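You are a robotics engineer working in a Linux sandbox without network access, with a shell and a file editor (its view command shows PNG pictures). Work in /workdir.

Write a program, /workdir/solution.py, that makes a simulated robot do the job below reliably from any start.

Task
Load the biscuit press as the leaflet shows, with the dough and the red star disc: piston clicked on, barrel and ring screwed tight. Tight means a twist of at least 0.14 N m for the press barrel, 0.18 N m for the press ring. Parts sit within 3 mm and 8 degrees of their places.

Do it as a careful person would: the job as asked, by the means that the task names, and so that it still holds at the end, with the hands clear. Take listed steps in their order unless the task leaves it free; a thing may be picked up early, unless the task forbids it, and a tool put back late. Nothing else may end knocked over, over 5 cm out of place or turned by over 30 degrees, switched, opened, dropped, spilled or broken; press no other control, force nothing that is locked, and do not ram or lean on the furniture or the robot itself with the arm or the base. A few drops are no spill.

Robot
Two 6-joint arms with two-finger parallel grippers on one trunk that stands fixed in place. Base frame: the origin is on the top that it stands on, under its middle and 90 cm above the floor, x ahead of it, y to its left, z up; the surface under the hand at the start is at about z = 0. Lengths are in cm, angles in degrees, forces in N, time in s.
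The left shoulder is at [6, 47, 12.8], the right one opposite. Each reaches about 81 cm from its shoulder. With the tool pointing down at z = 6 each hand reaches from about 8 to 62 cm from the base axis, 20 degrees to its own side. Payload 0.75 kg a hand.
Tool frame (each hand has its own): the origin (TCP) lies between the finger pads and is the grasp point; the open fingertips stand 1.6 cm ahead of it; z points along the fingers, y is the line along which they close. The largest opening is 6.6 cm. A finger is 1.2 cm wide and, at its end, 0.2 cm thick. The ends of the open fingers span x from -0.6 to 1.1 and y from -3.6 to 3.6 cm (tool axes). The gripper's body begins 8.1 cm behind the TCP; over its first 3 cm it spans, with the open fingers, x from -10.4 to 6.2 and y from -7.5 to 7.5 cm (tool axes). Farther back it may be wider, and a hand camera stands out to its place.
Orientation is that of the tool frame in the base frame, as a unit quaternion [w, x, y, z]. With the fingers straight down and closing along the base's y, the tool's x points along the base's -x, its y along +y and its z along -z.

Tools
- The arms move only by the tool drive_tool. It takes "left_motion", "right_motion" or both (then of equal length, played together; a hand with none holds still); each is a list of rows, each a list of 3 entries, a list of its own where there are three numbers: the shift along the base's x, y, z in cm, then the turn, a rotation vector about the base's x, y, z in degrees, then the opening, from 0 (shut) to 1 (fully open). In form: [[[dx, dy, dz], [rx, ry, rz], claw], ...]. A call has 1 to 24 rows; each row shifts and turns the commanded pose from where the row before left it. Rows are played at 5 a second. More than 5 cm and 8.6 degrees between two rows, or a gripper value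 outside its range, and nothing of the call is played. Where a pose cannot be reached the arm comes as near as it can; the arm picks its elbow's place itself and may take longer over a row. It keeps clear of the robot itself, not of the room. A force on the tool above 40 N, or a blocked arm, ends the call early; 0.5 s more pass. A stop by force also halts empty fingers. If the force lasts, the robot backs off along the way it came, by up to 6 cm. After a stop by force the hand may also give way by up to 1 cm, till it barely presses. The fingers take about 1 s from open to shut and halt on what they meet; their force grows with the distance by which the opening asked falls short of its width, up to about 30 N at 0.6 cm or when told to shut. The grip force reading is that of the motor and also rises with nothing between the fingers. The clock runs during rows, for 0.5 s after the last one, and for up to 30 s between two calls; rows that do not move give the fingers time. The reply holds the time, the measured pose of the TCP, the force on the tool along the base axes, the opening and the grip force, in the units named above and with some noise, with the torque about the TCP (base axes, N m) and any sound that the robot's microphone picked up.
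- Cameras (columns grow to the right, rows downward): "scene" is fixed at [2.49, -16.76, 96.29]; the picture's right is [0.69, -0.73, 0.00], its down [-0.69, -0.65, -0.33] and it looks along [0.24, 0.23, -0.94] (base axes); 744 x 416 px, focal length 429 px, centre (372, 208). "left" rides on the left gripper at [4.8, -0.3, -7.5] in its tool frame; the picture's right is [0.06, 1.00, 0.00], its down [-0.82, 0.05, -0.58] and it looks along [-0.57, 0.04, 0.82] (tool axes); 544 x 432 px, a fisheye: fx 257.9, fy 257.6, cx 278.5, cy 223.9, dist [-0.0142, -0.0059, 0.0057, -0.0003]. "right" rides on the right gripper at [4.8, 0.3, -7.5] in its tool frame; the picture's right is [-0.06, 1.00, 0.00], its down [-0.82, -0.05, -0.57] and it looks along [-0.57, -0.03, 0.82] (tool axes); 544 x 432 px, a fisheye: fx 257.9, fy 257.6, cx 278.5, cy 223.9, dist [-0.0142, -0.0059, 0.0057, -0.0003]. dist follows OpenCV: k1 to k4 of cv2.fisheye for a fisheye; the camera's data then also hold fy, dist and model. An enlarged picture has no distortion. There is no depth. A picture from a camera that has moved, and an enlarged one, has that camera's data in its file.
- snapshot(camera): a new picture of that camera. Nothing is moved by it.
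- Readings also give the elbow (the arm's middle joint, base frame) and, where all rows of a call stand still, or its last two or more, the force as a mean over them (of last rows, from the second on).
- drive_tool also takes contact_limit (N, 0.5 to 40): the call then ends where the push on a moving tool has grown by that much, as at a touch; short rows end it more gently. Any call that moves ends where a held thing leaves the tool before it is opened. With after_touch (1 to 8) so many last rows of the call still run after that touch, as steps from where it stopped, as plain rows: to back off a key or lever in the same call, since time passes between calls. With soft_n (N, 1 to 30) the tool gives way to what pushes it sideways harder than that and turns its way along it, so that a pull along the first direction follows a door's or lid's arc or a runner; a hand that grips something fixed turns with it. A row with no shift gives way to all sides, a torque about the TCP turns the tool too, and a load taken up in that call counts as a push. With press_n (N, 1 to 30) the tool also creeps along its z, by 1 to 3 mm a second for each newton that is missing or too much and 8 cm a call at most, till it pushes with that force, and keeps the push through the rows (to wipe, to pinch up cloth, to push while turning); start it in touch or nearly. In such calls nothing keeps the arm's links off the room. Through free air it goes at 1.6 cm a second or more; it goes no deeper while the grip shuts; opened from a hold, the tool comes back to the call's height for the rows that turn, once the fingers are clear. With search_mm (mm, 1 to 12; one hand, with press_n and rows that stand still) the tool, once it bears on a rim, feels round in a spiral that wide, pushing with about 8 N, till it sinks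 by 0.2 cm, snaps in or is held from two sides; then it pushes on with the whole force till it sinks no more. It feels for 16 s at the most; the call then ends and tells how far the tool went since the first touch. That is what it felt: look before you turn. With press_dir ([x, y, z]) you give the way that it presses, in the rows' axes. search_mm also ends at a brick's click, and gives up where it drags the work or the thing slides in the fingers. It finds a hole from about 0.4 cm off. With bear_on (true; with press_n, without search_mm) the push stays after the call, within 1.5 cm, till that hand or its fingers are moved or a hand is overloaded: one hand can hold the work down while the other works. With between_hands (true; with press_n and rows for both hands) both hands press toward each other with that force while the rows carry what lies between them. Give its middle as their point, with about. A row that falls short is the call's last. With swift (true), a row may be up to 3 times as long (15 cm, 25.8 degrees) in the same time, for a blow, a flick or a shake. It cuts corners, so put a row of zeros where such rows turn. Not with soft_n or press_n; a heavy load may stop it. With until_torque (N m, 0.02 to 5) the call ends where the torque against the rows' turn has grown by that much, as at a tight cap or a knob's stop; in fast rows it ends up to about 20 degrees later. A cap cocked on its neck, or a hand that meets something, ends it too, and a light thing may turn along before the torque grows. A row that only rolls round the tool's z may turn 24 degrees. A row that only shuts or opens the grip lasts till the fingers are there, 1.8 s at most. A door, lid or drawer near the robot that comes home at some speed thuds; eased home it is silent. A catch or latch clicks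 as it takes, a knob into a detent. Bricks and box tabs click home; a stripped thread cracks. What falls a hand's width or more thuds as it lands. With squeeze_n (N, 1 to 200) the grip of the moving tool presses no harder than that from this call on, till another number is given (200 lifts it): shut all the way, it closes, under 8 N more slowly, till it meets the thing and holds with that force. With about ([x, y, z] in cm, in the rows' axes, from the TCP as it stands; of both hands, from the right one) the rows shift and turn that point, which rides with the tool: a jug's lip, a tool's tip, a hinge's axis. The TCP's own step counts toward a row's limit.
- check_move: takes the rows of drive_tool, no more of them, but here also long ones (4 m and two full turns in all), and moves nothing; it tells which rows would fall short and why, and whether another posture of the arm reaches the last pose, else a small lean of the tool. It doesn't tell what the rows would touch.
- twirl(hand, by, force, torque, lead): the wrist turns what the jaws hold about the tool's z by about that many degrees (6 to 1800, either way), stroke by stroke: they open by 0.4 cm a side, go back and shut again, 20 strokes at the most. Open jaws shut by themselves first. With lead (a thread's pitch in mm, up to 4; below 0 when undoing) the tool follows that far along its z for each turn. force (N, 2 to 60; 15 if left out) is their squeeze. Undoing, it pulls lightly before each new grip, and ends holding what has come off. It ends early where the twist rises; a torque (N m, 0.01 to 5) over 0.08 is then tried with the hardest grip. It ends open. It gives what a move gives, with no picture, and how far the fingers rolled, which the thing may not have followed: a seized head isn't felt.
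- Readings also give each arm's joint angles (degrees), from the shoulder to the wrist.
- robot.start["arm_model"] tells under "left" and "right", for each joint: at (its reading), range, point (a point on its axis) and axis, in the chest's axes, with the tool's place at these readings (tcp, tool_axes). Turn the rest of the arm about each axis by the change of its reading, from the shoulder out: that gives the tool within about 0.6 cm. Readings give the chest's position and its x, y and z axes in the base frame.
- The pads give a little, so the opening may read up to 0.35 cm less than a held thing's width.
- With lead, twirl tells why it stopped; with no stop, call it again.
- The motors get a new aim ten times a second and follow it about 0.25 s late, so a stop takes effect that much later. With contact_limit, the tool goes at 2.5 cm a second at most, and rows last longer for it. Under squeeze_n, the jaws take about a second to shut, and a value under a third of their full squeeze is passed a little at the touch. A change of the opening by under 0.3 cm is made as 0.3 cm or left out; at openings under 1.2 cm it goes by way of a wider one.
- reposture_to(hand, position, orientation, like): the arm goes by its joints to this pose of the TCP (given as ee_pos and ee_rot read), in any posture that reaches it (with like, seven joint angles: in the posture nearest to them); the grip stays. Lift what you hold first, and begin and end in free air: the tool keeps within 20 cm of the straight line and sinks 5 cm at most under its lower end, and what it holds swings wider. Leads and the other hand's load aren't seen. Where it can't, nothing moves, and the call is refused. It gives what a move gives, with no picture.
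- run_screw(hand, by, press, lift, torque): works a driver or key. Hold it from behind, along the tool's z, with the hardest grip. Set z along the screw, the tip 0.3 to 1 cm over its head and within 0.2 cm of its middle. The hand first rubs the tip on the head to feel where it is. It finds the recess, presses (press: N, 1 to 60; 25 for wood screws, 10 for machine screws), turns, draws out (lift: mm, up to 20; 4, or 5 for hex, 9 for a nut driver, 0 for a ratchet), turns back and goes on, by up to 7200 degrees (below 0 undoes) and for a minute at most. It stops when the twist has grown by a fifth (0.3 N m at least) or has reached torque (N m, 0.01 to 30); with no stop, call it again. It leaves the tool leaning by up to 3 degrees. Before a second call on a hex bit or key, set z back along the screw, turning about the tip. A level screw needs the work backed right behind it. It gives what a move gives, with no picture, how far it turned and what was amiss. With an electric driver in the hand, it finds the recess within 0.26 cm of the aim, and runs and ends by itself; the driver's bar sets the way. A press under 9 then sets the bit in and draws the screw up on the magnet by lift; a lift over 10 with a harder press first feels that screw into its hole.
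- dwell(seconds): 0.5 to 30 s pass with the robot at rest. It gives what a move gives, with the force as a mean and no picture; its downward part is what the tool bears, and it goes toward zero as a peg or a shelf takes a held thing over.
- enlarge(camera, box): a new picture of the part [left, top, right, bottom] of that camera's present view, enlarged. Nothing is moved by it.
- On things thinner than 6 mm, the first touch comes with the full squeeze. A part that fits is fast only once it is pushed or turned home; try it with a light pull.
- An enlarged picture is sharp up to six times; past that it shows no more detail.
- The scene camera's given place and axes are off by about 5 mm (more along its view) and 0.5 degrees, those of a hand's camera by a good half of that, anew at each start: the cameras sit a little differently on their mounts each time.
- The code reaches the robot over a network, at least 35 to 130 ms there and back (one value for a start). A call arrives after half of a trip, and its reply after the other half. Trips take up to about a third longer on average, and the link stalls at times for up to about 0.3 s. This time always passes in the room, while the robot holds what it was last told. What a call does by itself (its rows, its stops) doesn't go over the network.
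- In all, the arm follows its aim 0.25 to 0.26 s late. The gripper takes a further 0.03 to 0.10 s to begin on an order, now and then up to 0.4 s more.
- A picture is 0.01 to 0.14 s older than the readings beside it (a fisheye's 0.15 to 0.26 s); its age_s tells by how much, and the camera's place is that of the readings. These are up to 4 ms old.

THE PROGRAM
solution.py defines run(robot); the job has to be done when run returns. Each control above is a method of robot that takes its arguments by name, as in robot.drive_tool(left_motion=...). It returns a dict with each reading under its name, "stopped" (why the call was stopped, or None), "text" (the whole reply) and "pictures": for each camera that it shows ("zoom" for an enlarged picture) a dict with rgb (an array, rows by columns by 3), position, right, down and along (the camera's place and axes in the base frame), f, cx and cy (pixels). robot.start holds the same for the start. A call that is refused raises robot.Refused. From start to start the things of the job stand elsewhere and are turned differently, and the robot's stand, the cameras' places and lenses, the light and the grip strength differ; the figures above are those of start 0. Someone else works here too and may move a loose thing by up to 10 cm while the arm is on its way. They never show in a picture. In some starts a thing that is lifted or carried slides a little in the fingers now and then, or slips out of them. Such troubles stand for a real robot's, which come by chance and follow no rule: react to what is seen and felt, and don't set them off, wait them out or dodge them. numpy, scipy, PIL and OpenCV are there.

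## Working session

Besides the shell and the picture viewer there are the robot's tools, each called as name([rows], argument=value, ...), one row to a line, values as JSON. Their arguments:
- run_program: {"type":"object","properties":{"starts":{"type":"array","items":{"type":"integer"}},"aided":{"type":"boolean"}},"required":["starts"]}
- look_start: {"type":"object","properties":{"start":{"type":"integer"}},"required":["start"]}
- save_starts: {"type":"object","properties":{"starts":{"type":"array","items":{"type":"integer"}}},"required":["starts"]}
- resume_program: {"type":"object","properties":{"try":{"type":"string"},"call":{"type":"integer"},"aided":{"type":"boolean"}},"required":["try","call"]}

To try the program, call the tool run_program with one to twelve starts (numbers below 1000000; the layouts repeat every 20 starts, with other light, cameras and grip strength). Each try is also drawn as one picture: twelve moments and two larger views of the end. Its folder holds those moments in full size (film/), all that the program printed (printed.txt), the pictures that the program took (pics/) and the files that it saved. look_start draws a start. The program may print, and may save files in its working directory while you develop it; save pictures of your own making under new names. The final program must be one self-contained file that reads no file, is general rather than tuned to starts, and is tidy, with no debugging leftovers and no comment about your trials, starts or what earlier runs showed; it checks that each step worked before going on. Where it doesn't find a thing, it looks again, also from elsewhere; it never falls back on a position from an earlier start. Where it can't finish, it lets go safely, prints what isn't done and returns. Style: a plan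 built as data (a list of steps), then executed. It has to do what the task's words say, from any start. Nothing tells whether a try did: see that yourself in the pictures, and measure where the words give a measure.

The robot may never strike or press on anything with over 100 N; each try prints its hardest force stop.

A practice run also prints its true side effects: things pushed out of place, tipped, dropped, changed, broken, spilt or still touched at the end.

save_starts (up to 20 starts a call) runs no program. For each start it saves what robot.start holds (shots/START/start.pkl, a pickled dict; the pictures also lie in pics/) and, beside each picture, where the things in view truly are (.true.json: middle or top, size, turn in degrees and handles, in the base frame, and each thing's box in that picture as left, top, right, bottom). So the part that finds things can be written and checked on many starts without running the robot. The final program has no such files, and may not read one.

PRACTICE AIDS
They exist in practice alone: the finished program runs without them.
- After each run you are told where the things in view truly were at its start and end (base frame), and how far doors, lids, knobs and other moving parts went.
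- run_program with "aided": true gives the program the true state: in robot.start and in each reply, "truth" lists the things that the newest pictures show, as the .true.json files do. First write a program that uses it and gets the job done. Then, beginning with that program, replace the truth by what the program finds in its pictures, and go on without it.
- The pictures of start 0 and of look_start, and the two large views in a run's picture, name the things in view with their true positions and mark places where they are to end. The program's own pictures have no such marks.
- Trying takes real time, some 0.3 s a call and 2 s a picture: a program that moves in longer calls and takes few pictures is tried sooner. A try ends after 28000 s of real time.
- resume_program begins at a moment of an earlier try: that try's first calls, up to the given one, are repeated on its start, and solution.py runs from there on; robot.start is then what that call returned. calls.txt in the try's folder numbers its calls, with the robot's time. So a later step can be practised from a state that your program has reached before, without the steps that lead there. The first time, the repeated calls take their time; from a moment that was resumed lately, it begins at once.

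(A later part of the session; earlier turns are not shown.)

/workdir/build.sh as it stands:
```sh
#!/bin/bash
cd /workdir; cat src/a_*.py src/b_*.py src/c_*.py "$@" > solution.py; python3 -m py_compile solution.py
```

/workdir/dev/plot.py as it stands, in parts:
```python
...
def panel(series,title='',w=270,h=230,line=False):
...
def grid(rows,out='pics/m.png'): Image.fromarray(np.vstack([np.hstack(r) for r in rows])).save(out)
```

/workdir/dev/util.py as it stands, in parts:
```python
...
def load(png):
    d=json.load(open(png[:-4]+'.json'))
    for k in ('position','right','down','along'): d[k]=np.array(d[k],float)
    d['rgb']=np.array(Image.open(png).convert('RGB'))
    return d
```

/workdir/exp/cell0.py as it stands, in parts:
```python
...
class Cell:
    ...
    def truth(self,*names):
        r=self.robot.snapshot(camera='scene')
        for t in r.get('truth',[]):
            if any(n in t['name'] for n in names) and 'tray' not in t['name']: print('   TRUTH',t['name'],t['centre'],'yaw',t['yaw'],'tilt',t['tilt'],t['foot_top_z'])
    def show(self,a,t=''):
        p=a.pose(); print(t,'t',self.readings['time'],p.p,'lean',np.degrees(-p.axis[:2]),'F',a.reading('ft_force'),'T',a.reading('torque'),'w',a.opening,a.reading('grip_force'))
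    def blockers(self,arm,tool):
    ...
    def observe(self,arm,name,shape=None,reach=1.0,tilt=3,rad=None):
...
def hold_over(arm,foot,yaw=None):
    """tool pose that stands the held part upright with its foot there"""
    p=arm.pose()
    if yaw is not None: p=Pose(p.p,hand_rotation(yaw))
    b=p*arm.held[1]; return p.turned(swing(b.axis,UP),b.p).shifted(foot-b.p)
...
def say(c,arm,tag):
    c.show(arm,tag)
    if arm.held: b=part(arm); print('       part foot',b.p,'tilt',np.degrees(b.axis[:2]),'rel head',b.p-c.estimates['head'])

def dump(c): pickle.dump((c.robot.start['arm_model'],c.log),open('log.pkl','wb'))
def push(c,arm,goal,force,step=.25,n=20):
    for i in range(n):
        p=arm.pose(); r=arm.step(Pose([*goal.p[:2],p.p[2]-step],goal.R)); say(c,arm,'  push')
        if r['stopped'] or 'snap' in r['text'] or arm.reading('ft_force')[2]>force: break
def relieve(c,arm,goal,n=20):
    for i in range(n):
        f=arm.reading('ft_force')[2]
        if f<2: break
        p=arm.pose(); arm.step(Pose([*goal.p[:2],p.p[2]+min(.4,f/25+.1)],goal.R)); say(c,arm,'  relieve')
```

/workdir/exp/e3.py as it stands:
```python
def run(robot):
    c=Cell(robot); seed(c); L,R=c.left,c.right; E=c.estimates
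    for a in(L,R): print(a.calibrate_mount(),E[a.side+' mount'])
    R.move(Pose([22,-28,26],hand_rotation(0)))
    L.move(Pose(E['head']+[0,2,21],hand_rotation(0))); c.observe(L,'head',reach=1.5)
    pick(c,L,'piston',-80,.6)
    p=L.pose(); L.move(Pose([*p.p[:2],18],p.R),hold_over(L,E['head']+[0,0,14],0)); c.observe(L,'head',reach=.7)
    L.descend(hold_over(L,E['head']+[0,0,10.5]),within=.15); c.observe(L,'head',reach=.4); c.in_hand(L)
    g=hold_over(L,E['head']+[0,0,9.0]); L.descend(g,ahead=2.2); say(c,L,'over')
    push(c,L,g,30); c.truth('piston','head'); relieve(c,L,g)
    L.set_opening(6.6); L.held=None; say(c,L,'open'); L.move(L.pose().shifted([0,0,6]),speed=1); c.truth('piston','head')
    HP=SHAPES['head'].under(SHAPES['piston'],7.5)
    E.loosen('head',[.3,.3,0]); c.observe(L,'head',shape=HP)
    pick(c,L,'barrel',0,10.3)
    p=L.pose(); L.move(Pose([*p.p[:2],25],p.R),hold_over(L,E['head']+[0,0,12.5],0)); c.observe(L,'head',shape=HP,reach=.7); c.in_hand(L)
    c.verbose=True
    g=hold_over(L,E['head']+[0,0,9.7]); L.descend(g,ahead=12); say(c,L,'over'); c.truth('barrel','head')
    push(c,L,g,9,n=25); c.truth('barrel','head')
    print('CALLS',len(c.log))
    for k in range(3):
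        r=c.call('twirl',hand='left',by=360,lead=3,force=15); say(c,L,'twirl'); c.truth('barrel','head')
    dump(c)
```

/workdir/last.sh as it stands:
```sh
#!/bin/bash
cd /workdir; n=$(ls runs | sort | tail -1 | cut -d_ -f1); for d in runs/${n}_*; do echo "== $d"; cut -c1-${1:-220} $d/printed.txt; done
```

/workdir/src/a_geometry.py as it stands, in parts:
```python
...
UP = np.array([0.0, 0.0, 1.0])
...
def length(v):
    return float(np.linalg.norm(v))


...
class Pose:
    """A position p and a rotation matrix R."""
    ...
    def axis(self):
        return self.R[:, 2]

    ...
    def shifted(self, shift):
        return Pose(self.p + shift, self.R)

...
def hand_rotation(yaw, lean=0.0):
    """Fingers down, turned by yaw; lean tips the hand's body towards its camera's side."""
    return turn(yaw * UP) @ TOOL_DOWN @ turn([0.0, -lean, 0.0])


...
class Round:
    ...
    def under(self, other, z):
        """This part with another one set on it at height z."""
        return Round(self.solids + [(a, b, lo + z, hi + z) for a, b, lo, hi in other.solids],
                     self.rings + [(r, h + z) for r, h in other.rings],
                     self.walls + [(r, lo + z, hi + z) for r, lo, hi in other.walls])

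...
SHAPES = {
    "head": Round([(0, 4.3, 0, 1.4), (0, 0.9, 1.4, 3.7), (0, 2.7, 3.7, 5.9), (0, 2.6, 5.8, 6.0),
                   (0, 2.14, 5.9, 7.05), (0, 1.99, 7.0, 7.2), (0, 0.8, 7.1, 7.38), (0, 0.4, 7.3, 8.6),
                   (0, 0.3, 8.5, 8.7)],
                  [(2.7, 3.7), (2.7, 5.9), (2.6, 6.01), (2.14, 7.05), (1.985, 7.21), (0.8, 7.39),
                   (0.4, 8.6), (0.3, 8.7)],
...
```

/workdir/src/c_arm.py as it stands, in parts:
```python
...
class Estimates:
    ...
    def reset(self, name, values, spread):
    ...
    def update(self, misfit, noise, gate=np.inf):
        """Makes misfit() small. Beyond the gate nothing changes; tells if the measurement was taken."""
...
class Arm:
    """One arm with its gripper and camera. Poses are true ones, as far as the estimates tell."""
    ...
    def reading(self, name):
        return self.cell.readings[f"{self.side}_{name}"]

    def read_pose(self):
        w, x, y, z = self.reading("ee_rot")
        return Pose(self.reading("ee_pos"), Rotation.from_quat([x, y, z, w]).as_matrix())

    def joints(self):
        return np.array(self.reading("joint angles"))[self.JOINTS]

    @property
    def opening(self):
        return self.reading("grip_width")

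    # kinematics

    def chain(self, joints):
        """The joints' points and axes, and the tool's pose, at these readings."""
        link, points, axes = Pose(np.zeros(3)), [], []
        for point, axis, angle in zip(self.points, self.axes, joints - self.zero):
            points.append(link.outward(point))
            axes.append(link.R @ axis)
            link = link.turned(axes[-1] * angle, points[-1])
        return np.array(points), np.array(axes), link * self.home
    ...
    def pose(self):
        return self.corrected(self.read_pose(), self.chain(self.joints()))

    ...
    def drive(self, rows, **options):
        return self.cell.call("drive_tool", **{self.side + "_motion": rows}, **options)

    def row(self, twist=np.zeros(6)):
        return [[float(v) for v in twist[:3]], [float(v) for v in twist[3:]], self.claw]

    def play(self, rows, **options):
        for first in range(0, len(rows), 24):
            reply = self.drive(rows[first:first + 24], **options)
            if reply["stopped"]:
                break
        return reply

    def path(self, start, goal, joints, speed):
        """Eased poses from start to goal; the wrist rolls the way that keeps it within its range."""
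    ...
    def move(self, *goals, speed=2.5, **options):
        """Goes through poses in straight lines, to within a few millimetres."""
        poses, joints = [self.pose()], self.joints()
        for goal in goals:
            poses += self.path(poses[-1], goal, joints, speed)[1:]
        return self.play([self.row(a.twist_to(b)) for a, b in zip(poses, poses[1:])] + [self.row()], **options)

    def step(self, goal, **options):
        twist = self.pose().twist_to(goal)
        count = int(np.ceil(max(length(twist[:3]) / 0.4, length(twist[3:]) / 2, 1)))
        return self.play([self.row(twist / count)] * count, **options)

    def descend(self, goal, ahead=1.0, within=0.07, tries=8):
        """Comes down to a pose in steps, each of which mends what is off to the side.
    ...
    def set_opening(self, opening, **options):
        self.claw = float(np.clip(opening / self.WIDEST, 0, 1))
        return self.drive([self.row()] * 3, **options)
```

View /workdir/pics/m.png

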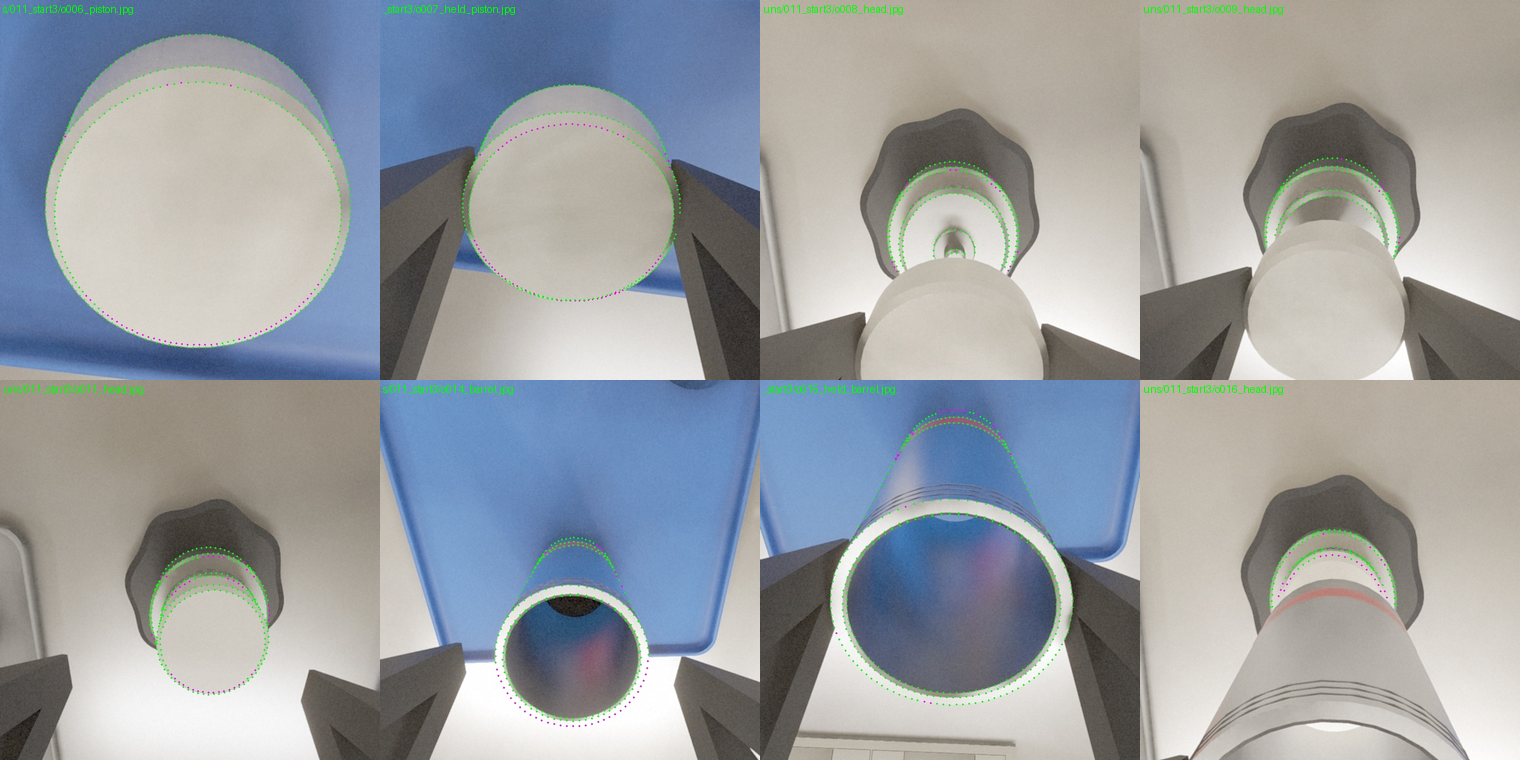

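```bash
cd /workdir
cat >> exp/cell0.py <<'EOF'
class Counter:
    def __init__(s,robot,n=0): s.r=robot; s.n=n; s.start=robot.start; s.Refused=robot.Refused
    def __getattr__(s,k):
        def f(**a):
            s.n+=1; return getattr(s.r,k)(**a)
        return f
def checkpoint(c,tag):
    r=c.robot; c.robot=None; pickle.dump((r.n,r.start,c.readings,c.estimates.__dict__,[{k:(v.__dict__ if isinstance(v,Pose) else v) for k,v in a.__dict__.items() if k in('looked_from','claw')} for a in(c.left,c.right)],[a.held and (a.held[0],a.held[1].p,a.held[1].R) for a in(c.left,c.right)]),open(f'ck_{tag}.pkl','wb')); c.robot=r
    print('CHECKPOINT',tag,'call',r.n)
def restore(robot,path):
    n,start,readings,E,arms,held=pickle.load(open(path,'rb'))
    r=Counter(robot,n); r.start=start; c=Cell(r); c.readings=readings; c.estimates.__dict__.update(E)
    for a,d,h in zip((c.left,c.right),arms,held):
        a.__dict__.update(d); a.held=h and (h[0],Pose(h[1],h[2]))
    return c
def roll_rows(arm,angle,each,dz=0):
    n=int(np.ceil(abs(angle)/each)); z=arm.read_pose().axis
    return [arm.row(np.r_[0,0,dz/n,z*angle/n])]*n
EOF
python3 - <<'EOF'
s=open('exp/e3.py').read()
s=s.replace("c=Cell(robot)","c=Cell(Counter(robot))")
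s=s.replace("""    L.set_opening(6.6); L.held=None; say(c,L,'open'); L.move""","""    c.truth('head'); checkpoint(c,'piston'); L.set_opening(6.6); L.held=None; say(c,L,'open'); c.truth('head'); L.move""")
s=s.replace("hold_over(L,E['head']+[0,0,12.5],0)","hold_over(L,E['head']+[0,0,12.5],70)")
s=s.replace("    c.verbose=True\n","")
a=s.index("    push(c,L,g,9")
s=s[:a]+'''    L.descend(hold_over(L,E['head']+[0,0,6.8]),within=.2,ahead=12); say(c,L,'seated'); c.truth('barrel','head')
    checkpoint(c,'barrel')
    for s in range(3):
        for k in range(6):
            L.drive(roll_rows(L,50,12),press_n=6,until_torque=.3); say(c,L,'turn q6 %.0f'%L.joints()[5])
            if k%2: c.truth('barrel','head')
        p=L.pose(); relieve(c,L,p); L.set_opening(6.6); c.show(L,'open')
        L.play(roll_rows(L,L.joints()[5]-150,20)); c.show(L,'back'); c.truth('barrel','head')
        L.set_opening(0); c.show(L,'closed'); checkpoint(c,'s%d'%s)
    dump(c)
'''
open('exp/e3.py','w').write(s)
EOF
./build.sh exp/cell0.py exp/e3.py
```

```text
(no output)
```

run_program(starts=[3], aided=true)

```text
start 3: the program ran to its end; ended at 148 s after 142 calls; force stops 0; side effects: bp barrel is still touched; picture: runs/012_start3/film.png
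truly, at the start (base frame, cm): biscuit press head middle [18.4, 0.6, 4.4], turned 19.0 degrees; dough roll middle [29.5, -13.9, 4.3], turned -43.0 degrees; star disc middle [21.0, -13.2, 1.9], turned -90.0 degrees; press piston middle [25.0, 18.0, 1.3], turned 3.0 degrees; press barrel middle [30.8, 24.8, 6.4], turned -82.0 degrees; press ring middle [18.6, 29.4, 1.3], turned -65.0 degrees; press parts tray middle [25.9, 24.1, 0.6], turned -82.0 degrees; press disc tray middle [26.0, -18.0, 0.7], turned -90.0 degrees; bar disc middle [31.0, -22.8, 1.9], turned -90.0 degrees; flower disc middle [21.0, -22.8, 1.9], turned -90.0 degrees; biscuit press leaflet middle [60.3, 11.2, 13.3], turned -89.0 degrees
truly, at the end (base frame, cm): biscuit press head middle [17.9, 0.9, 4.4], turned 8.0 degrees; dough roll middle [29.5, -13.9, 4.3], turned -43.0 degrees; star disc middle [21.0, -13.2, 1.9], turned -90.0 degrees; press piston middle [17.9, 0.9, 8.4], turned 68.0 degrees; press barrel middle [17.9, 0.9, 12.0], turned 173.0 degrees; press ring middle [18.6, 29.4, 1.3], turned -65.0 degrees; press disc tray middle [26.0, -18.0, 0.7], turned -90.0 degrees; flower disc middle [21.0, -22.8, 1.9], turned -90.0 degrees; bar disc middle [31.0, -22.8, 1.9], turned -90.0 degrees; press parts tray middle [25.9, 24.1, 0.6], turned -82.0 degrees; biscuit press leaflet middle [60.3, 11.2, 13.3], turned -89.0 degrees
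 0.8, 4.4] yaw 14.0 tilt 0 [0.0, 8.7]
   TRUTH press barrel [18.2, 0.7, 12.3] yaw 105.0 tilt 0 [6.3, 18.3]
closed t 130.6 [18.14  0.79 15.75] lean [ 4.14 -0.98] F [2.7, -10.4, 1.5] T [0.28, -0.31, 0.0] w 4.98 25.8
CHECKPOINT s1 call 128
turn q6 99 t 132.1 [18.2   0.8  15.66] lean [ 5.24 -0.19] F [4.4, -11.8, 11.2] T [0.25, -0.09, -0.01] w 4.96 24.9
       part foot [17.1   0.83  3.92] tilt [ 5.19 -0.21] rel head [-1.33  0.06  3.92]
turn q6 50 t 133.7 [18.15  0.74 15.38] lean [5.72 0.15] F [2.5, -9.4, 13.2] T [0.6, 0.01, -0.02] w 4.92 24.1
       part foot [16.95  0.72  3.65] tilt [5.67 0.17] rel head [-1.48 -0.05  3.65]
   TRUTH biscuit press head [18.0, 0.8, 4.4] yaw 12.0 tilt 0 [0.0, 8.7]
   TRUTH press barrel [18.0, 0.8, 12.2] yaw 10.0 tilt 0 [6.2, 18.2]
turn q6 -1 t 135.3 [18.01  0.62 15.2 ] lean [5.51 0.45] F [0.1, -3.8, 8.2] T [0.0, -0.46, 0.04] w 4.98 25.4
       part foot [16.87  0.54  3.47] tilt [5.49 0.51] rel head [-1.56 -0.23  3.47]
turn q6 -51 t 137.0 [17.76  0.68 15.12] lean [5.45 0.1 ] F [-1.9, 0.3, 6.3] T [-0.02, -0.25, 0.02] w 4.96 25.1
       part foot [16.65  0.67  3.38] tilt [5.48 0.15] rel head [-1.78 -0.1   3.38]
   TRUTH biscuit press head [17.9, 0.9, 4.4] yaw 10.0 tilt 0 [0.0, 8.7]
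   TRUTH press barrel [17.9, 0.9, 12.1] yaw -90.0 tilt 0 [6.1, 18.1]
turn q6 -100 t 138.6 [17.81  0.82 14.95] lean [ 5.57 -0.25] F [-0.4, -4.7, 10.6] T [0.5, 0.08, 0.04] w 4.88 23.0
       part foot [16.68  0.87  3.21] tilt [ 5.63 -0.24] rel head [-1.75  0.09  3.21]
turn q6 -150 t 140.2 [17.9  0.9 14.7] lean [ 5.71 -0.53] F [-2.2, 4.1, 7.1] T [0.37, -0.43, 0.17] w 4.9 23.8
       part foot [16.73  1.    2.97] tilt [ 5.76 -0.57] rel head [-1.7   0.23  2.97]
   TRUTH biscuit press head [18.0, 0.8, 4.4] yaw 9.0 tilt 0 [0.0, 8.7]
   TRUTH press barrel [18.0, 0.8, 12.0] yaw 173.0 tilt 0 [6.0, 18.0]
  relieve t 141.0 [17.89  0.92 14.7 ] lean [ 5.82 -0.59] F [-2.6, 7.7, 0.7] T [-0.07, -0.44, 0.1] w 4.9 23.8
       part foot [16.7   1.03  2.97] tilt [ 5.86 -0.63] rel head [-1.73  0.26  2.97]
open t 142.3 [17.89  0.92 14.69] lean [ 5.81 -0.6 ] F [-2.0, 5.4, 0.3] T [-0.16, -0.03, 0.04] w 6.59 0.1
back t 146.1 [17.91  0.79 14.36] lean [ 6.68 -1.42] F [2.1, -6.9, 1.6] T [0.19, 0.08, -0.02] w 6.59 0.1
   TRUTH biscuit press head [18.0, 0.9, 4.4] yaw 8.0 tilt 0 [0.0, 8.7]
   TRUTH press barrel [17.9, 0.9, 12.0] yaw 173.0 tilt 0 [6.0, 18.0]
closed t 147.7 [17.96  0.82 14.21] lean [ 6.76 -1.49] F [0.4, -1.9, 0.2] T [-0.04, -0.14, 0.01] w 5.05 26.1
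CHECKPOINT s2 call 142
```

```bash
cd /workdir; ./last.sh 400 | grep -v -e misfit -e "part foot" -e push | tail -n +16
```

```text
   [9] head p [18.37  0.59  0.  ] tilt [-0.02  0.01] match 0.83 seen 0.52
   [10] held_piston p [18.36  0.57 10.62] tilt [-0.2   0.03] match 0.67 seen 1.00
      in hand: top [ 0.08 -0.01  0.34] foot [0.08 0.01 2.14] axis [-0.22 -0.38]
over t 40.9 [18.5   0.58 11.12] lean [-0.06  0.31] F [-3.4, 11.9, -1.3] T [0.17, 0.13, 0.04] w 4.1 25.6
   TEXT ['heard: snap']
   TRUTH biscuit press head [18.4, 0.5, 4.4] yaw 19.0 tilt 0 [0.0, 8.7]
   TRUTH press piston [18.4, 0.5, 8.4] yaw 79.0 tilt 0 [7.5, 9.3]
  relieve t 54.3 [18.42  0.53  9.45] lean [-0.07  0.07] F [-3.4, 9.6, 15.8] T [-0.42, 0.0, 0.14] w 4.03 23.8
  relieve t 55.3 [18.42  0.53  9.44] lean [-0.19  0.19] F [1.5, -9.2, 19.0] T [0.39, 0.37, 0.08] w 4.03 24.2
  relieve t 56.2 [18.41  0.53  9.45] lean [-0.19  0.19] F [-0.6, 2.6, 9.0] T [-0.42, 0.09, 0.08] w 4.03 23.8
  relieve t 57.2 [18.41  0.58  9.45] lean [-0.19 -0.04] F [-0.3, -3.4, 5.5] T [-0.38, -0.07, 0.04] w 4.03 24.0
  relieve t 57.9 [18.42  0.75  9.42] lean [-0.08 -0.5 ] F [-1.5, -1.5, 5.1] T [-0.39, -0.12, -0.01] w 4.03 23.9
  relieve t 58.7 [18.42  0.75  9.42] lean [-0.08 -0.5 ] F [-0.5, -3.3, 2.2] T [0.04, -0.08, -0.02] w 4.03 23.7
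  relieve t 59.6 [18.43  0.73  9.41] lean [-0.19  0.19] F [1.1, -8.8, 4.3] T [0.68, -0.01, -0.01] w 4.03 24.3
  relieve t 60.4 [18.51  0.77  9.43] lean [-0.08 -0.04] F [-4.0, 14.6, -6.7] T [-0.31, -0.16, -0.04] w 4.03 23.7
   TRUTH biscuit press head [18.5, 0.8, 4.4] yaw 19.0 tilt 0 [0.0, 8.7]
CHECKPOINT piston call 63
open t 61.8 [18.66  0.67  9.59] lean [-0.19  0.31] F [-3.4, 9.1, -3.0] T [-0.28, -0.15, 0.01] w 6.59 0.0
   TRUTH biscuit press head [18.5, 0.8, 4.4] yaw 19.0 tilt 0 [0.0, 8.7]
   TRUTH biscuit press head [18.5, 0.8, 4.4] yaw 19.0 tilt 0 [0.0, 8.7]
   TRUTH press piston [18.5, 0.8, 8.4] yaw 78.0 tilt 0 [7.5, 9.3]
   [11] head p [18.49  0.78  0.11] tilt [-0.51 -0.1 ] match 0.70 seen 1.00
   [12] barrel p [30.75 24.69  0.38] tilt [-0.01  0.03] match 0.74 seen 1.00
   [13] barrel p [30.75 24.75  0.38] tilt [0.03 0.02] match 0.74 seen 1.00
   [14] barrel p [30.81 24.73  0.4 ] tilt [-0.02  0.05] match 0.71 seen 1.00
at barrel t 79.2 [30.84 24.72 12.34] lean [ 0.1  -0.16] F [-0.7, -0.9, 5.1] T [0.24, 0.25, 0.03] w 6.59 0.1
closed t 80.7 [30.79 24.75 12.2 ] lean [ 0.1  -0.16] F [1.2, -0.7, 4.7] T [-0.02, 0.16, -0.01] w 4.9 25.4
lifted t 82.1 [30.63 24.77 14.12] lean [ 1.27 -1.28] F [1.8, -1.5, -8.7] T [-0.27, -0.21, -0.01] w 4.9 25.8
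   [15] held_barrel p [30.34 25.01  2.35] tilt [ 1.22 -1.16] match 0.77 seen 1.00
      in hand: top [ 0.03  0.   -0.21] foot [ 0.02 -0.   11.79] axis [0.04 0.01]
   [16] head p [18.44  1.15  0.03] tilt [-0.45 -3.45] match 0.69 seen 0.70
   [17] held_barrel p [18.76  1.64 13.21] tilt [ 0.49 -2.91] match 0.82 seen 1.00
      in hand: top [ 0.03  0.   -0.21] foot [ 0.02  0.   11.79] axis [ 0.06 -0.  ]
over t 91.4 [18.47  0.82 21.43] lean [0.01 0.22] F [5.3, -21.4, 5.0] T [0.27, 0.2, -0.02] w 4.9 25.9
   TRUTH biscuit press head [18.5, 0.8, 4.4] yaw 19.0 tilt 0 [0.0, 8.7]
   TRUTH press barrel [18.6, 0.8, 15.7] yaw -13.0 tilt 0 [9.7, 21.7]
seated t 96.0 [18.42  0.82 18.5 ] lean [-0.01  0.06] F [4.3, -17.3, 3.4] T [0.31, -0.02, 0.02] w 4.9 26.0
   TRUTH biscuit press head [18.5, 0.8, 4.4] yaw 19.0 tilt 0 [0.0, 8.7]
   TRUTH press barrel [18.5, 0.8, 12.8] yaw -13.0 tilt 0 [6.8, 18.8]
CHECKPOINT barrel call 100
turn q6 94 t 97.7 [18.26  0.8  18.47] lean [1.22 1.06] F [-1.3, 2.3, 0.1] T [-0.15, -0.05, 0.07] w 4.9 25.3
turn q6 43 t 99.3 [18.27  0.78 18.37] lean [1.73 1.38] F [-1.1, 5.8, 2.1] T [-0.16, -0.15, 0.05] w 4.9 25.5
   TRUTH biscuit press head [18.3, 0.8, 4.4] yaw 16.0 tilt 0 [0.0, 8.8]
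   TRUTH press barrel [18.2, 0.8, 12.7] yaw -110.0 tilt 0 [6.7, 18.7]
turn q6 -7 t 100.9 [18.16  0.65 18.3 ] lean [1.66 1.63] F [1.9, -7.2, 12.9] T [0.42, -0.09, 0.07] w 4.9 25.3
turn q6 -57 t 102.7 [18.09  0.7  18.19] lean [1.96 1.64] F [0.3, -3.4, 11.0] T [0.03, 0.28, 0.05] w 4.86 24.9
   TRUTH biscuit press head [18.2, 0.7, 4.4] yaw 15.0 tilt 0 [0.0, 8.7]
   TRUTH press barrel [18.2, 0.7, 12.6] yaw 150.0 tilt 0 [6.6, 18.6]
turn q6 -106 t 104.3 [18.08  0.78 18.07] lean [1.76 1.43] F [1.1, -3.3, 7.5] T [0.33, 0.19, 0.07] w 4.86 24.8
turn q6 -157 t 105.8 [18.13  0.82 18.  ] lean [1.7  1.51] F [-1.8, 3.9, 2.6] T [-0.02, -0.46, 0.06] w 4.88 25.6
   TRUTH biscuit press head [18.2, 0.8, 4.4] yaw 15.0 tilt 0 [0.0, 8.7]
   TRUTH press barrel [18.2, 0.8, 12.5] yaw 51.0 tilt 0 [6.5, 18.6]
  relieve t 106.6 [18.11  0.83 18.  ] lean [1.76 1.35] F [-2.4, 11.7, -3.4] T [-0.29, -0.39, 0.04] w 4.88 25.4
open t 108.0 [18.11  0.84 17.98] lean [1.76 1.35] F [-0.4, 1.1, 1.5] T [0.03, 0.04, 0.03] w 6.57 0.1
back t 111.7 [18.13  0.79 17.66] lean [2.37 0.51] F [2.5, -7.8, 4.0] T [0.29, 0.12, -0.03] w 6.57 0.1
   TRUTH biscuit press head [18.2, 0.8, 4.4] yaw 15.0 tilt 0 [0.0, 8.7]
   TRUTH press barrel [18.2, 0.7, 12.5] yaw 50.0 tilt 0 [6.5, 18.5]
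closed t 113.4 [18.13  0.77 17.58] lean [2.38 0.51] F [1.9, -5.7, 3.2] T [0.29, -0.04, -0.07] w 4.96 26.0
CHECKPOINT s0 call 114
turn q6 100 t 115.0 [18.15  0.75 17.45] lean [3.08 1.03] F [1.9, -10.6, 10.1] T [0.51, -0.03, 0.07] w 4.92 25.6
turn q6 50 t 116.5 [18.17  0.77 17.27] lean [3.27 1.2 ] F [2.6, -10.7, 15.1] T [0.63, 0.07, 0.06] w 4.94 26.0
   TRUTH biscuit press head [18.2, 0.8, 4.4] yaw 15.0 tilt 0 [0.0, 8.7]
   TRUTH press barrel [18.2, 0.7, 12.5] yaw -50.0 tilt 0 [6.5, 18.5]
turn q6 -0 t 118.1 [18.16  0.77 17.2 ] lean [3.21 1.15] F [-1.3, -3.2, 9.8] T [0.42, -0.43, 0.05] w 4.96 25.8
turn q6 -50 t 119.7 [18.14  0.75 17.08] lean [3.28 1.26] F [-0.7, 0.2, 11.6] T [0.27, 0.0, 0.06] w 4.9 24.4
   TRUTH biscuit press head [18.2, 0.8, 4.4] yaw 14.0 tilt 0 [0.0, 8.7]
   TRUTH press barrel [18.2, 0.7, 12.4] yaw -153.0 tilt 0 [6.4, 18.4]
turn q6 -100 t 121.3 [18.09  0.75 16.93] lean [3.21 1.21] F [1.5, -3.1, 15.2] T [0.34, 0.06, 0.02] w 4.88 24.1
turn q6 -150 t 122.9 [18.09  0.84 16.76] lean [2.92 1.02] F [2.4, -6.3, 15.9] T [0.6, -0.05, 0.08] w 4.9 25.1
   TRUTH biscuit press head [18.2, 0.8, 4.4] yaw 14.0 tilt 0 [0.0, 8.7]
   TRUTH press barrel [18.2, 0.7, 12.3] yaw 106.0 tilt 0 [6.3, 18.3]
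  relieve t 123.7 [18.08  0.84 16.76] lean [2.92 1.02] F [-4.0, 11.9, 1.3] T [-0.17, -0.22, 0.04] w 4.9 24.7
open t 125.2 [18.09  0.87 16.33] lean [3.09 0.22] F [-3.9, 13.4, -3.8] T [-0.32, -0.05, 0.01] w 6.59 0.0
back t 129.0 [18.1   0.75 15.75] lean [ 4.23 -0.93] F [2.5, -9.0, -0.5] T [-0.1, 0.11, -0.01] w 6.59 0.1
   TRUTH biscuit press head [18.2, 0.8, 4.4] yaw 14.0 tilt 0 [0.0, 8.7]
   TRUTH press barrel [18.2, 0.7, 12.3] yaw 105.0 tilt 0 [6.3, 18.3]
closed t 130.6 [18.14  0.79 15.75] lean [ 4.14 -0.98] F [2.7, -10.4, 1.5] T [0.28, -0.31, 0.0] w 4.98 25.8
CHECKPOINT s1 call 128
turn q6 99 t 132.1 [18.2   0.8  15.66] lean [ 5.24 -0.19] F [4.4, -11.8, 11.2] T [0.25, -0.09, -0.01] w 4.96 24.9
turn q6 50 t 133.7 [18.15  0.74 15.38] lean [5.72 0.15] F [2.5, -9.4, 13.2] T [0.6, 0.01, -0.02] w 4.92 24.1
   TRUTH biscuit press head [18.0, 0.8, 4.4] yaw 12.0 tilt 0 [0.0, 8.7]
   TRUTH press barrel [18.0, 0.8, 12.2] yaw 10.0 tilt 0 [6.2, 18.2]
turn q6 -1 t 135.3 [18.01  0.62 15.2 ] lean [5.51 0.45] F [0.1, -3.8, 8.2] T [0.0, -0.46, 0.04] w 4.98 25.4
turn q6 -51 t 137.0 [17.76  0.68 15.12] lean [5.45 0.1 ] F [-1.9, 0.3, 6.3] T [-0.02, -0.25, 0.02] w 4.96 25.1
   TRUTH biscuit press head [17.9, 0.9, 4.4] yaw 10.0 tilt 0 [0.0, 8.7]
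   TRUTH press barrel [17.9, 0.9, 12.1] yaw -90.0 tilt 0 [6.1, 18.1]
turn q6 -100 t 138.6 [17.81  0.82 14.95] lean [ 5.57 -0.25] F [-0.4, -4.7, 10.6] T [0.5, 0.08, 0.04] w 4.88 23.0
turn q6 -150 t 140.2 [17.9  0.9 14.7] lean [ 5.71 -0.53] F [-2.2, 4.1, 7.1] T [0.37, -0.43, 0.17] w 4.9 23.8
   TRUTH biscuit press head [18.0, 0.8, 4.4] yaw 9.0 tilt 0 [0.0, 8.7]
   TRUTH press barrel [18.0, 0.8, 12.0] yaw 173.0 tilt 0 [6.0, 18.0]
  relieve t 141.0 [17.89  0.92 14.7 ] lean [ 5.82 -0.59] F [-2.6, 7.7, 0.7] T [-0.07, -0.44, 0.1] w 4.9 23.8
open t 142.3 [17.89  0.92 14.69] lean [ 5.81 -0.6 ] F [-2.0, 5.4, 0.3] T [-0.16, -0.03, 0.04] w 6.59 0.1
back t 146.1 [17.91  0.79 14.36] lean [ 6.68 -1.42] F [2.1, -6.9, 1.6] T [0.19, 0.08, -0.02] w 6.59 0.1
   TRUTH biscuit press head [18.0, 0.9, 4.4] yaw 8.0 tilt 0 [0.0, 8.7]
   TRUTH press barrel [17.9, 0.9, 12.0] yaw 173.0 tilt 0 [6.0, 18.0]
closed t 147.7 [17.96  0.82 14.21] lean [ 6.76 -1.49] F [0.4, -1.9, 0.2] T [-0.04, -0.14, 0.01] w 5.05 26.1
CHECKPOINT s2 call 142
```

```bash
cd /workdir
cat > dev/lead.py <<'EOF'
import pickle,sys,numpy as np
sys.path.insert(0,'dev'); from plot import *
from scipy.spatial.transform import Rotation as Rot
np.set_printoptions(precision=2,suppress=True,linewidth=200)
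model,L=pickle.load(open(sys.argv[1],'rb')); side=sys.argv[2]
m=model[side]; JJ=[0,1,3,4,5,6]
def jac(q,p):
    R=np.eye(3); t=np.zeros(3); P=[];A=[]
    for j in JJ:
        pt=R@(np.array(m['point'][j])+[0,0,12.8])+t; ax=R@np.array(m['axis'][j]); P.append(pt);A.append(ax)
        Q=Rot.from_rotvec(ax*(q[j]-m['at'][j]),degrees=True).as_matrix(); R=Q@R; t=Q@(t-pt)+pt
    P,A=np.array(P),np.array(A)
    return np.vstack([np.radians(np.cross(A,p-P)).T,A.T]),P,A
cp=np.array(m['tcp'])+[0,0,12.8]; cR=np.diag([-1.,1,-1]); out=[]
for i,(n,k,r) in enumerate(L):
    if 'press_n' in k or n=='twirl': break
    for s,v,c in k.get(side+'_motion',[]): cp=cp+s; cR=Rot.from_rotvec(v,degrees=True).as_matrix()@cR
    if side+'_motion' not in k: continue
    p=np.array(r[side+'_ee_pos']); w,x,y,z=r[side+'_ee_rot']; R=Rot.from_quat([x,y,z,w]).as_matrix()
    J,P,A=jac(r[side+'_joint angles'],p)
    tw=np.r_[cp-p,Rot.from_matrix(cR@R.T).as_rotvec(degrees=True)]
    lead=np.linalg.solve(J,tw); F=np.array(r[side+'_ft_force']);T=np.array(r[side+'_torque'])
    tw_=np.cross(A,P[4]-P)@F/100; tt=np.cross(A,p-P)@F/100
    out.append(np.r_[i,lead,tw_[:3],A[3:]@T,tt[:3],F[2]])
    if r['stopped']: cp,cR=p,R
o=np.array(out); pickle.dump(o,open('/tmp/o.pkl','wb'))
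grid([[panel([(o[:,0],o[:,1+j])],'lead%d'%j,w=600,h=170,line=True),panel([(o[:,1+j],o[:,7+j])],'tau(wrist) vs lead',w=350,h=170),panel([(o[:,1+j],o[:,13+min(j,3)])],'tau(tcp) vs lead',w=350,h=170)] for j in range(6)])
EOF
python3 dev/lead.py runs/012_start3/log.pkl left
```

```text
(no output)
```

View /workdir/pics/m.png

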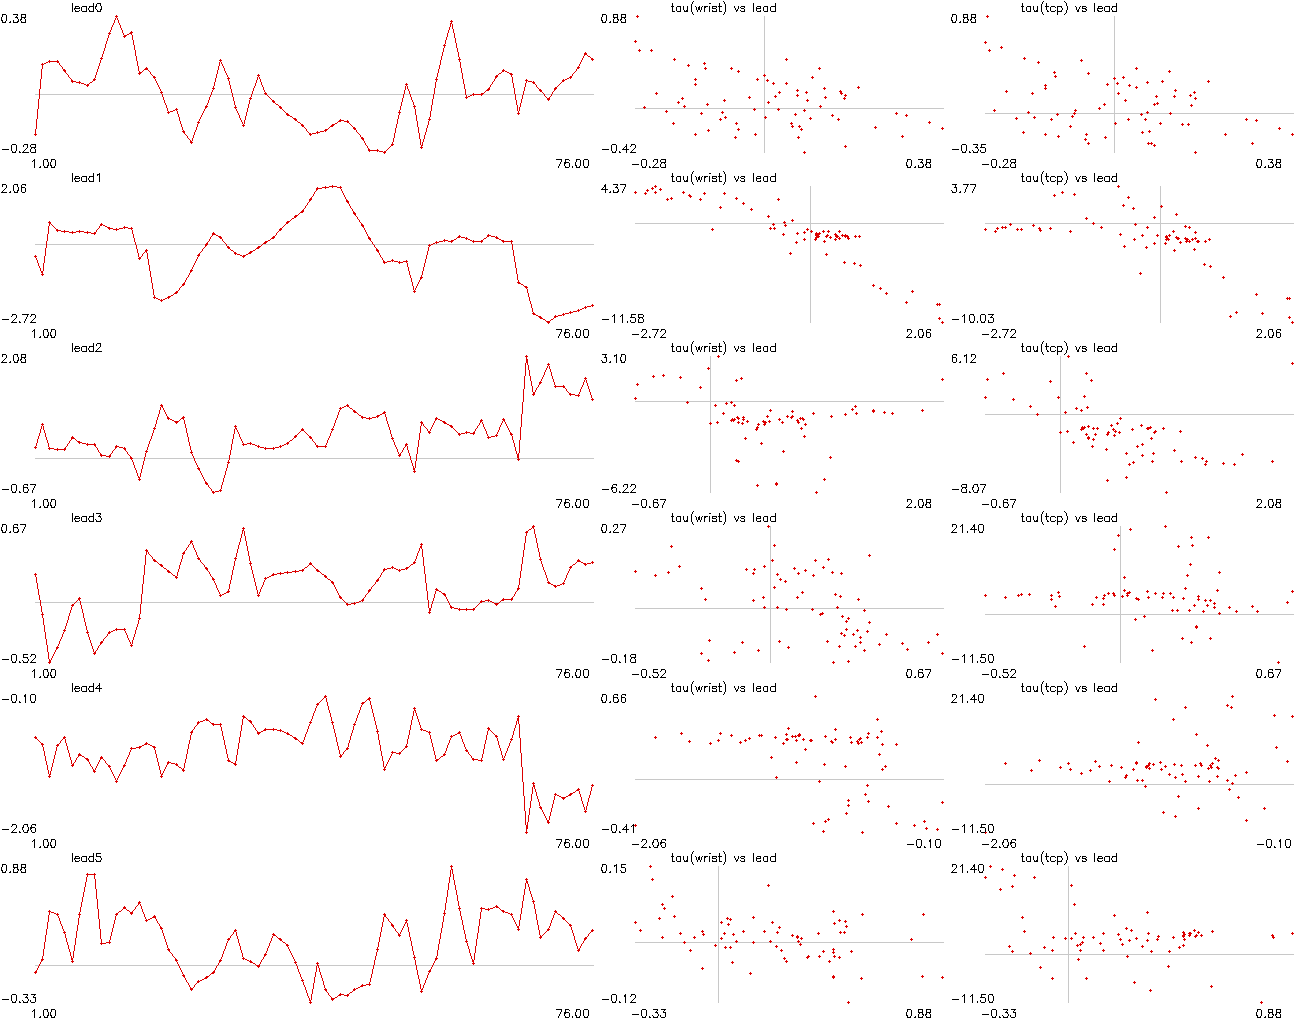

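```bash
cd /workdir
python3 - <<'EOF'
s=open('src/c_arm.py').read()
s=s.replace('''    # kinematics
''','''    def bearing(self):
        """How hard the tool bears down. The shoulder's torque tells that with the least friction in it."""
        points, axes, tool = self.chain(self.joints())
        torque = np.cross(axes[1], points[4] - points[1]) @ self.reading("ft_force")
        return float(torque / (np.cross(axes[1], tool.p - points[1]) @ UP))

    # kinematics
''')
s=s.replace("count = int(np.ceil(max(length(twist[:3]) / 0.4, length(twist[3:]) / 2, 1)))","count = int(np.ceil(max(length(twist[:3]) / 0.4, length(twist[3:]) / pace, 1)))").replace("def step(self, goal, **options):","def step(self, goal, pace=2.0, **options):")
open('src/c_arm.py','w').write(s)
s=open('exp/cell0.py').read()
s=s.replace("'F',a.reading('ft_force')","'N %.1f'%a.bearing(),'F',a.reading('ft_force')")
s+='''
def yaw_of(p): return np.degrees(np.arctan2(-p.R[1,0],-p.R[0,0]))
def bear(c,arm,xy,force,angle=0,**o):
    p=arm.pose(); dz=np.clip((arm.bearing()-force)/16,-.3,.4)-.3*angle/360
    return arm.step(Pose([*xy,p.p[2]+dz],hand_rotation(yaw_of(p)-angle)),pace=o.pop('pace',8),**o)
'''
open('exp/cell0.py','w').write(s)
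EOF
cat > exp/e4.py <<'EOF'
def run(robot):
    c=restore(robot,'/workdir/runs/012_start3/ck_s2.pkl'); L,R=c.left,c.right; E=c.estimates
    L.set_opening(6.6); L.held=None
    L.move(Pose([18,.9,22],hand_rotation(60)),speed=1)
    HB=SHAPES['head'].under(SHAPES['barrel'],6.0)
    E.reset('head',np.array([18,.9,0]),[.3,.3,.02]); c.observe(L,'head',shape=HB,rad=8)
    xy=E['head'][:2].copy()
    L.descend(Pose([*xy,17.5],hand_rotation(60))); c.show(L,'at'); L.set_opening(0); c.show(L,'closed'); checkpoint(c,'grip')
    for N in(6,14,22,30):
        for k in range(4): bear(c,L,xy,N); c.show(L,' bear')
        c.truth('head','barrel')
        for k in range(8):
            bear(c,L,xy,N,5); c.show(L,' turn %.1f'%yaw_of(L.pose()))
            if k%4==3: c.truth('head','barrel')
    for k in range(6): bear(c,L,xy,1); c.show(L,' relieve')
    L.set_opening(6.6); L.move(L.pose().shifted([0,0,5]),speed=1); c.truth('head','barrel'); checkpoint(c,'done')
    dump(c)
EOF
./build.sh exp/cell0.py exp/e4.py
```

```text
(no output)
```

resume_program(try="012_start3", call=142, aided=true)

```text
start 3: the program ran to its end; ended at 210 s after 85 calls; force stops 0; side effects: none; picture: runs/013_start3/film.png
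truly, at the start (base frame, cm): biscuit press head middle [18.4, 0.6, 4.4], turned 19.0 degrees; dough roll middle [29.5, -13.9, 4.3], turned -43.0 degrees; star disc middle [21.0, -13.2, 1.9], turned -90.0 degrees; press piston middle [25.0, 18.0, 1.3], turned 3.0 degrees; press barrel middle [30.8, 24.8, 6.4], turned -82.0 degrees; press ring middle [18.6, 29.4, 1.3], turned -65.0 degrees; press parts tray middle [25.9, 24.1, 0.6], turned -82.0 degrees; press disc tray middle [26.0, -18.0, 0.7], turned -90.0 degrees; bar disc middle [31.0, -22.8, 1.9], turned -90.0 degrees; flower disc middle [21.0, -22.8, 1.9], turned -90.0 degrees; biscuit press leaflet middle [60.3, 11.2, 13.3], turned -89.0 degrees
truly, at the end (base frame, cm): biscuit press head middle [17.7, 0.9, 4.4], turned -118.0 degrees; dough roll middle [29.5, -13.9, 4.3], turned -43.0 degrees; star disc middle [21.0, -13.2, 1.9], turned -90.0 degrees; press piston middle [17.8, 1.0, 8.4], turned -59.0 degrees; press barrel middle [17.8, 1.0, 12.0], turned 30.0 degrees; press ring middle [18.6, 29.4, 1.3], turned -65.0 degrees; press disc tray middle [26.0, -18.0, 0.7], turned -90.0 degrees; flower disc middle [21.0, -22.8, 1.9], turned -90.0 degrees; bar disc middle [31.0, -22.8, 1.9], turned -90.0 degrees; press parts tray middle [25.9, 24.1, 0.6], turned -82.0 degrees; biscuit press leaflet middle [60.3, 11.2, 13.3], turned -89.0 degrees
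4.6, 18.0] T [0.34, -0.02, 0.24] w 4.92 24.9
 bear t 194.5 [17.89  0.94 13.6 ] lean [ 0.14 -0.01] N 15.9 F [-1.8, -1.2, 16.2] T [0.3, 0.05, 0.29] w 4.92 25.2
 bear t 195.3 [17.9   0.93 13.38] lean [ 0.14 -0.  ] N 17.9 F [-0.4, -2.2, 18.7] T [0.32, 0.18, 0.27] w 4.92 25.0
   TRUTH biscuit press head [17.8, 0.9, 4.4] yaw -77.0 tilt 0 [0.0, 8.7]
   TRUTH press barrel [17.8, 0.9, 12.0] yaw 71.0 tilt 0 [6.0, 18.0]
 turn -62.6 t 196.1 [18.04  0.84 13.  ] lean [-0.2  -0.04] N 17.4 F [-0.3, -3.2, 18.6] T [0.29, 0.2, 0.28] w 4.9 24.6
 turn -67.5 t 196.9 [17.99  0.86 12.48] lean [-0.16  0.13] N 12.9 F [2.5, -9.7, 17.0] T [0.29, -0.02, 0.28] w 4.9 24.9
 turn -72.4 t 197.6 [17.93  0.96 12.32] lean [-0.16  0.03] N 13.9 F [1.0, -5.0, 15.9] T [0.25, 0.21, 0.27] w 4.88 24.4
 turn -77.5 t 198.4 [17.91  0.96 11.99] lean [-0.21  0.26] N 14.9 F [1.2, -6.5, 17.5] T [0.34, 0.03, 0.26] w 4.9 24.8
   TRUTH biscuit press head [17.9, 0.9, 4.4] yaw -97.0 tilt 0 [0.0, 8.7]
   TRUTH press barrel [17.9, 0.9, 12.0] yaw 52.0 tilt 0 [6.0, 18.0]
 turn -82.5 t 199.2 [17.91  0.96 11.75] lean [-0.2   0.01] N 16.2 F [-1.0, 2.9, 15.0] T [0.19, 0.14, 0.28] w 4.9 24.6
 turn -87.5 t 200.0 [17.93  0.9  11.49] lean [-0.07  0.24] N 17.7 F [0.8, -4.2, 19.3] T [0.29, 0.0, 0.23] w 4.9 25.5
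 turn -92.4 t 200.7 [17.98  0.88 11.18] lean [-0.09 -0.02] N 17.3 F [1.6, -2.6, 18.4] T [0.29, 0.13, 0.26] w 4.9 25.1
 turn -97.7 t 201.5 [17.94  0.85 10.85] lean [-0.12  0.05] N 16.4 F [0.9, -0.2, 16.5] T [0.13, 0.24, 0.29] w 4.9 25.6
   TRUTH biscuit press head [17.9, 0.8, 4.4] yaw -116.0 tilt 0 [0.0, 8.7]
   TRUTH press barrel [17.9, 0.8, 12.0] yaw 32.0 tilt 0 [6.0, 18.0]
 relieve t 202.5 [17.94  0.85 10.83] lean [-0.12  0.05] N 10.8 F [0.6, 0.3, 10.7] T [-0.42, 0.08, 0.32] w 4.9 25.0
 relieve t 203.4 [17.85  1.   10.79] lean [-0.   -0.43] N 4.7 F [0.5, -0.6, 4.9] T [-0.38, -0.26, 0.03] w 4.9 24.2
 relieve t 204.2 [17.85  1.09 10.78] lean [ 0.07 -0.52] N 4.1 F [0.3, -1.2, 4.5] T [-0.31, -0.29, 0.05] w 4.88 23.9
 relieve t 204.9 [17.84  1.12 10.78] lean [-0.02 -0.59] N 3.6 F [-0.5, 2.9, 2.5] T [-0.25, -0.38, -0.04] w 4.88 24.0
 relieve t 205.7 [17.84  1.11 10.78] lean [ 0.15 -0.6 ] N 5.9 F [-1.5, 1.8, 5.1] T [0.28, -0.36, 0.0] w 4.88 24.7
 relieve t 206.4 [17.85  1.05 10.78] lean [ 0.16 -0.44] N 3.2 F [0.0, -2.2, 4.0] T [0.38, -0.21, 0.02] w 4.88 24.4
   TRUTH biscuit press head [17.7, 0.9, 4.4] yaw -118.0 tilt 0 [0.0, 8.7]
   TRUTH press barrel [17.8, 1.0, 12.0] yaw 30.0 tilt 0 [6.0, 18.0]
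CHECKPOINT done call 227
```

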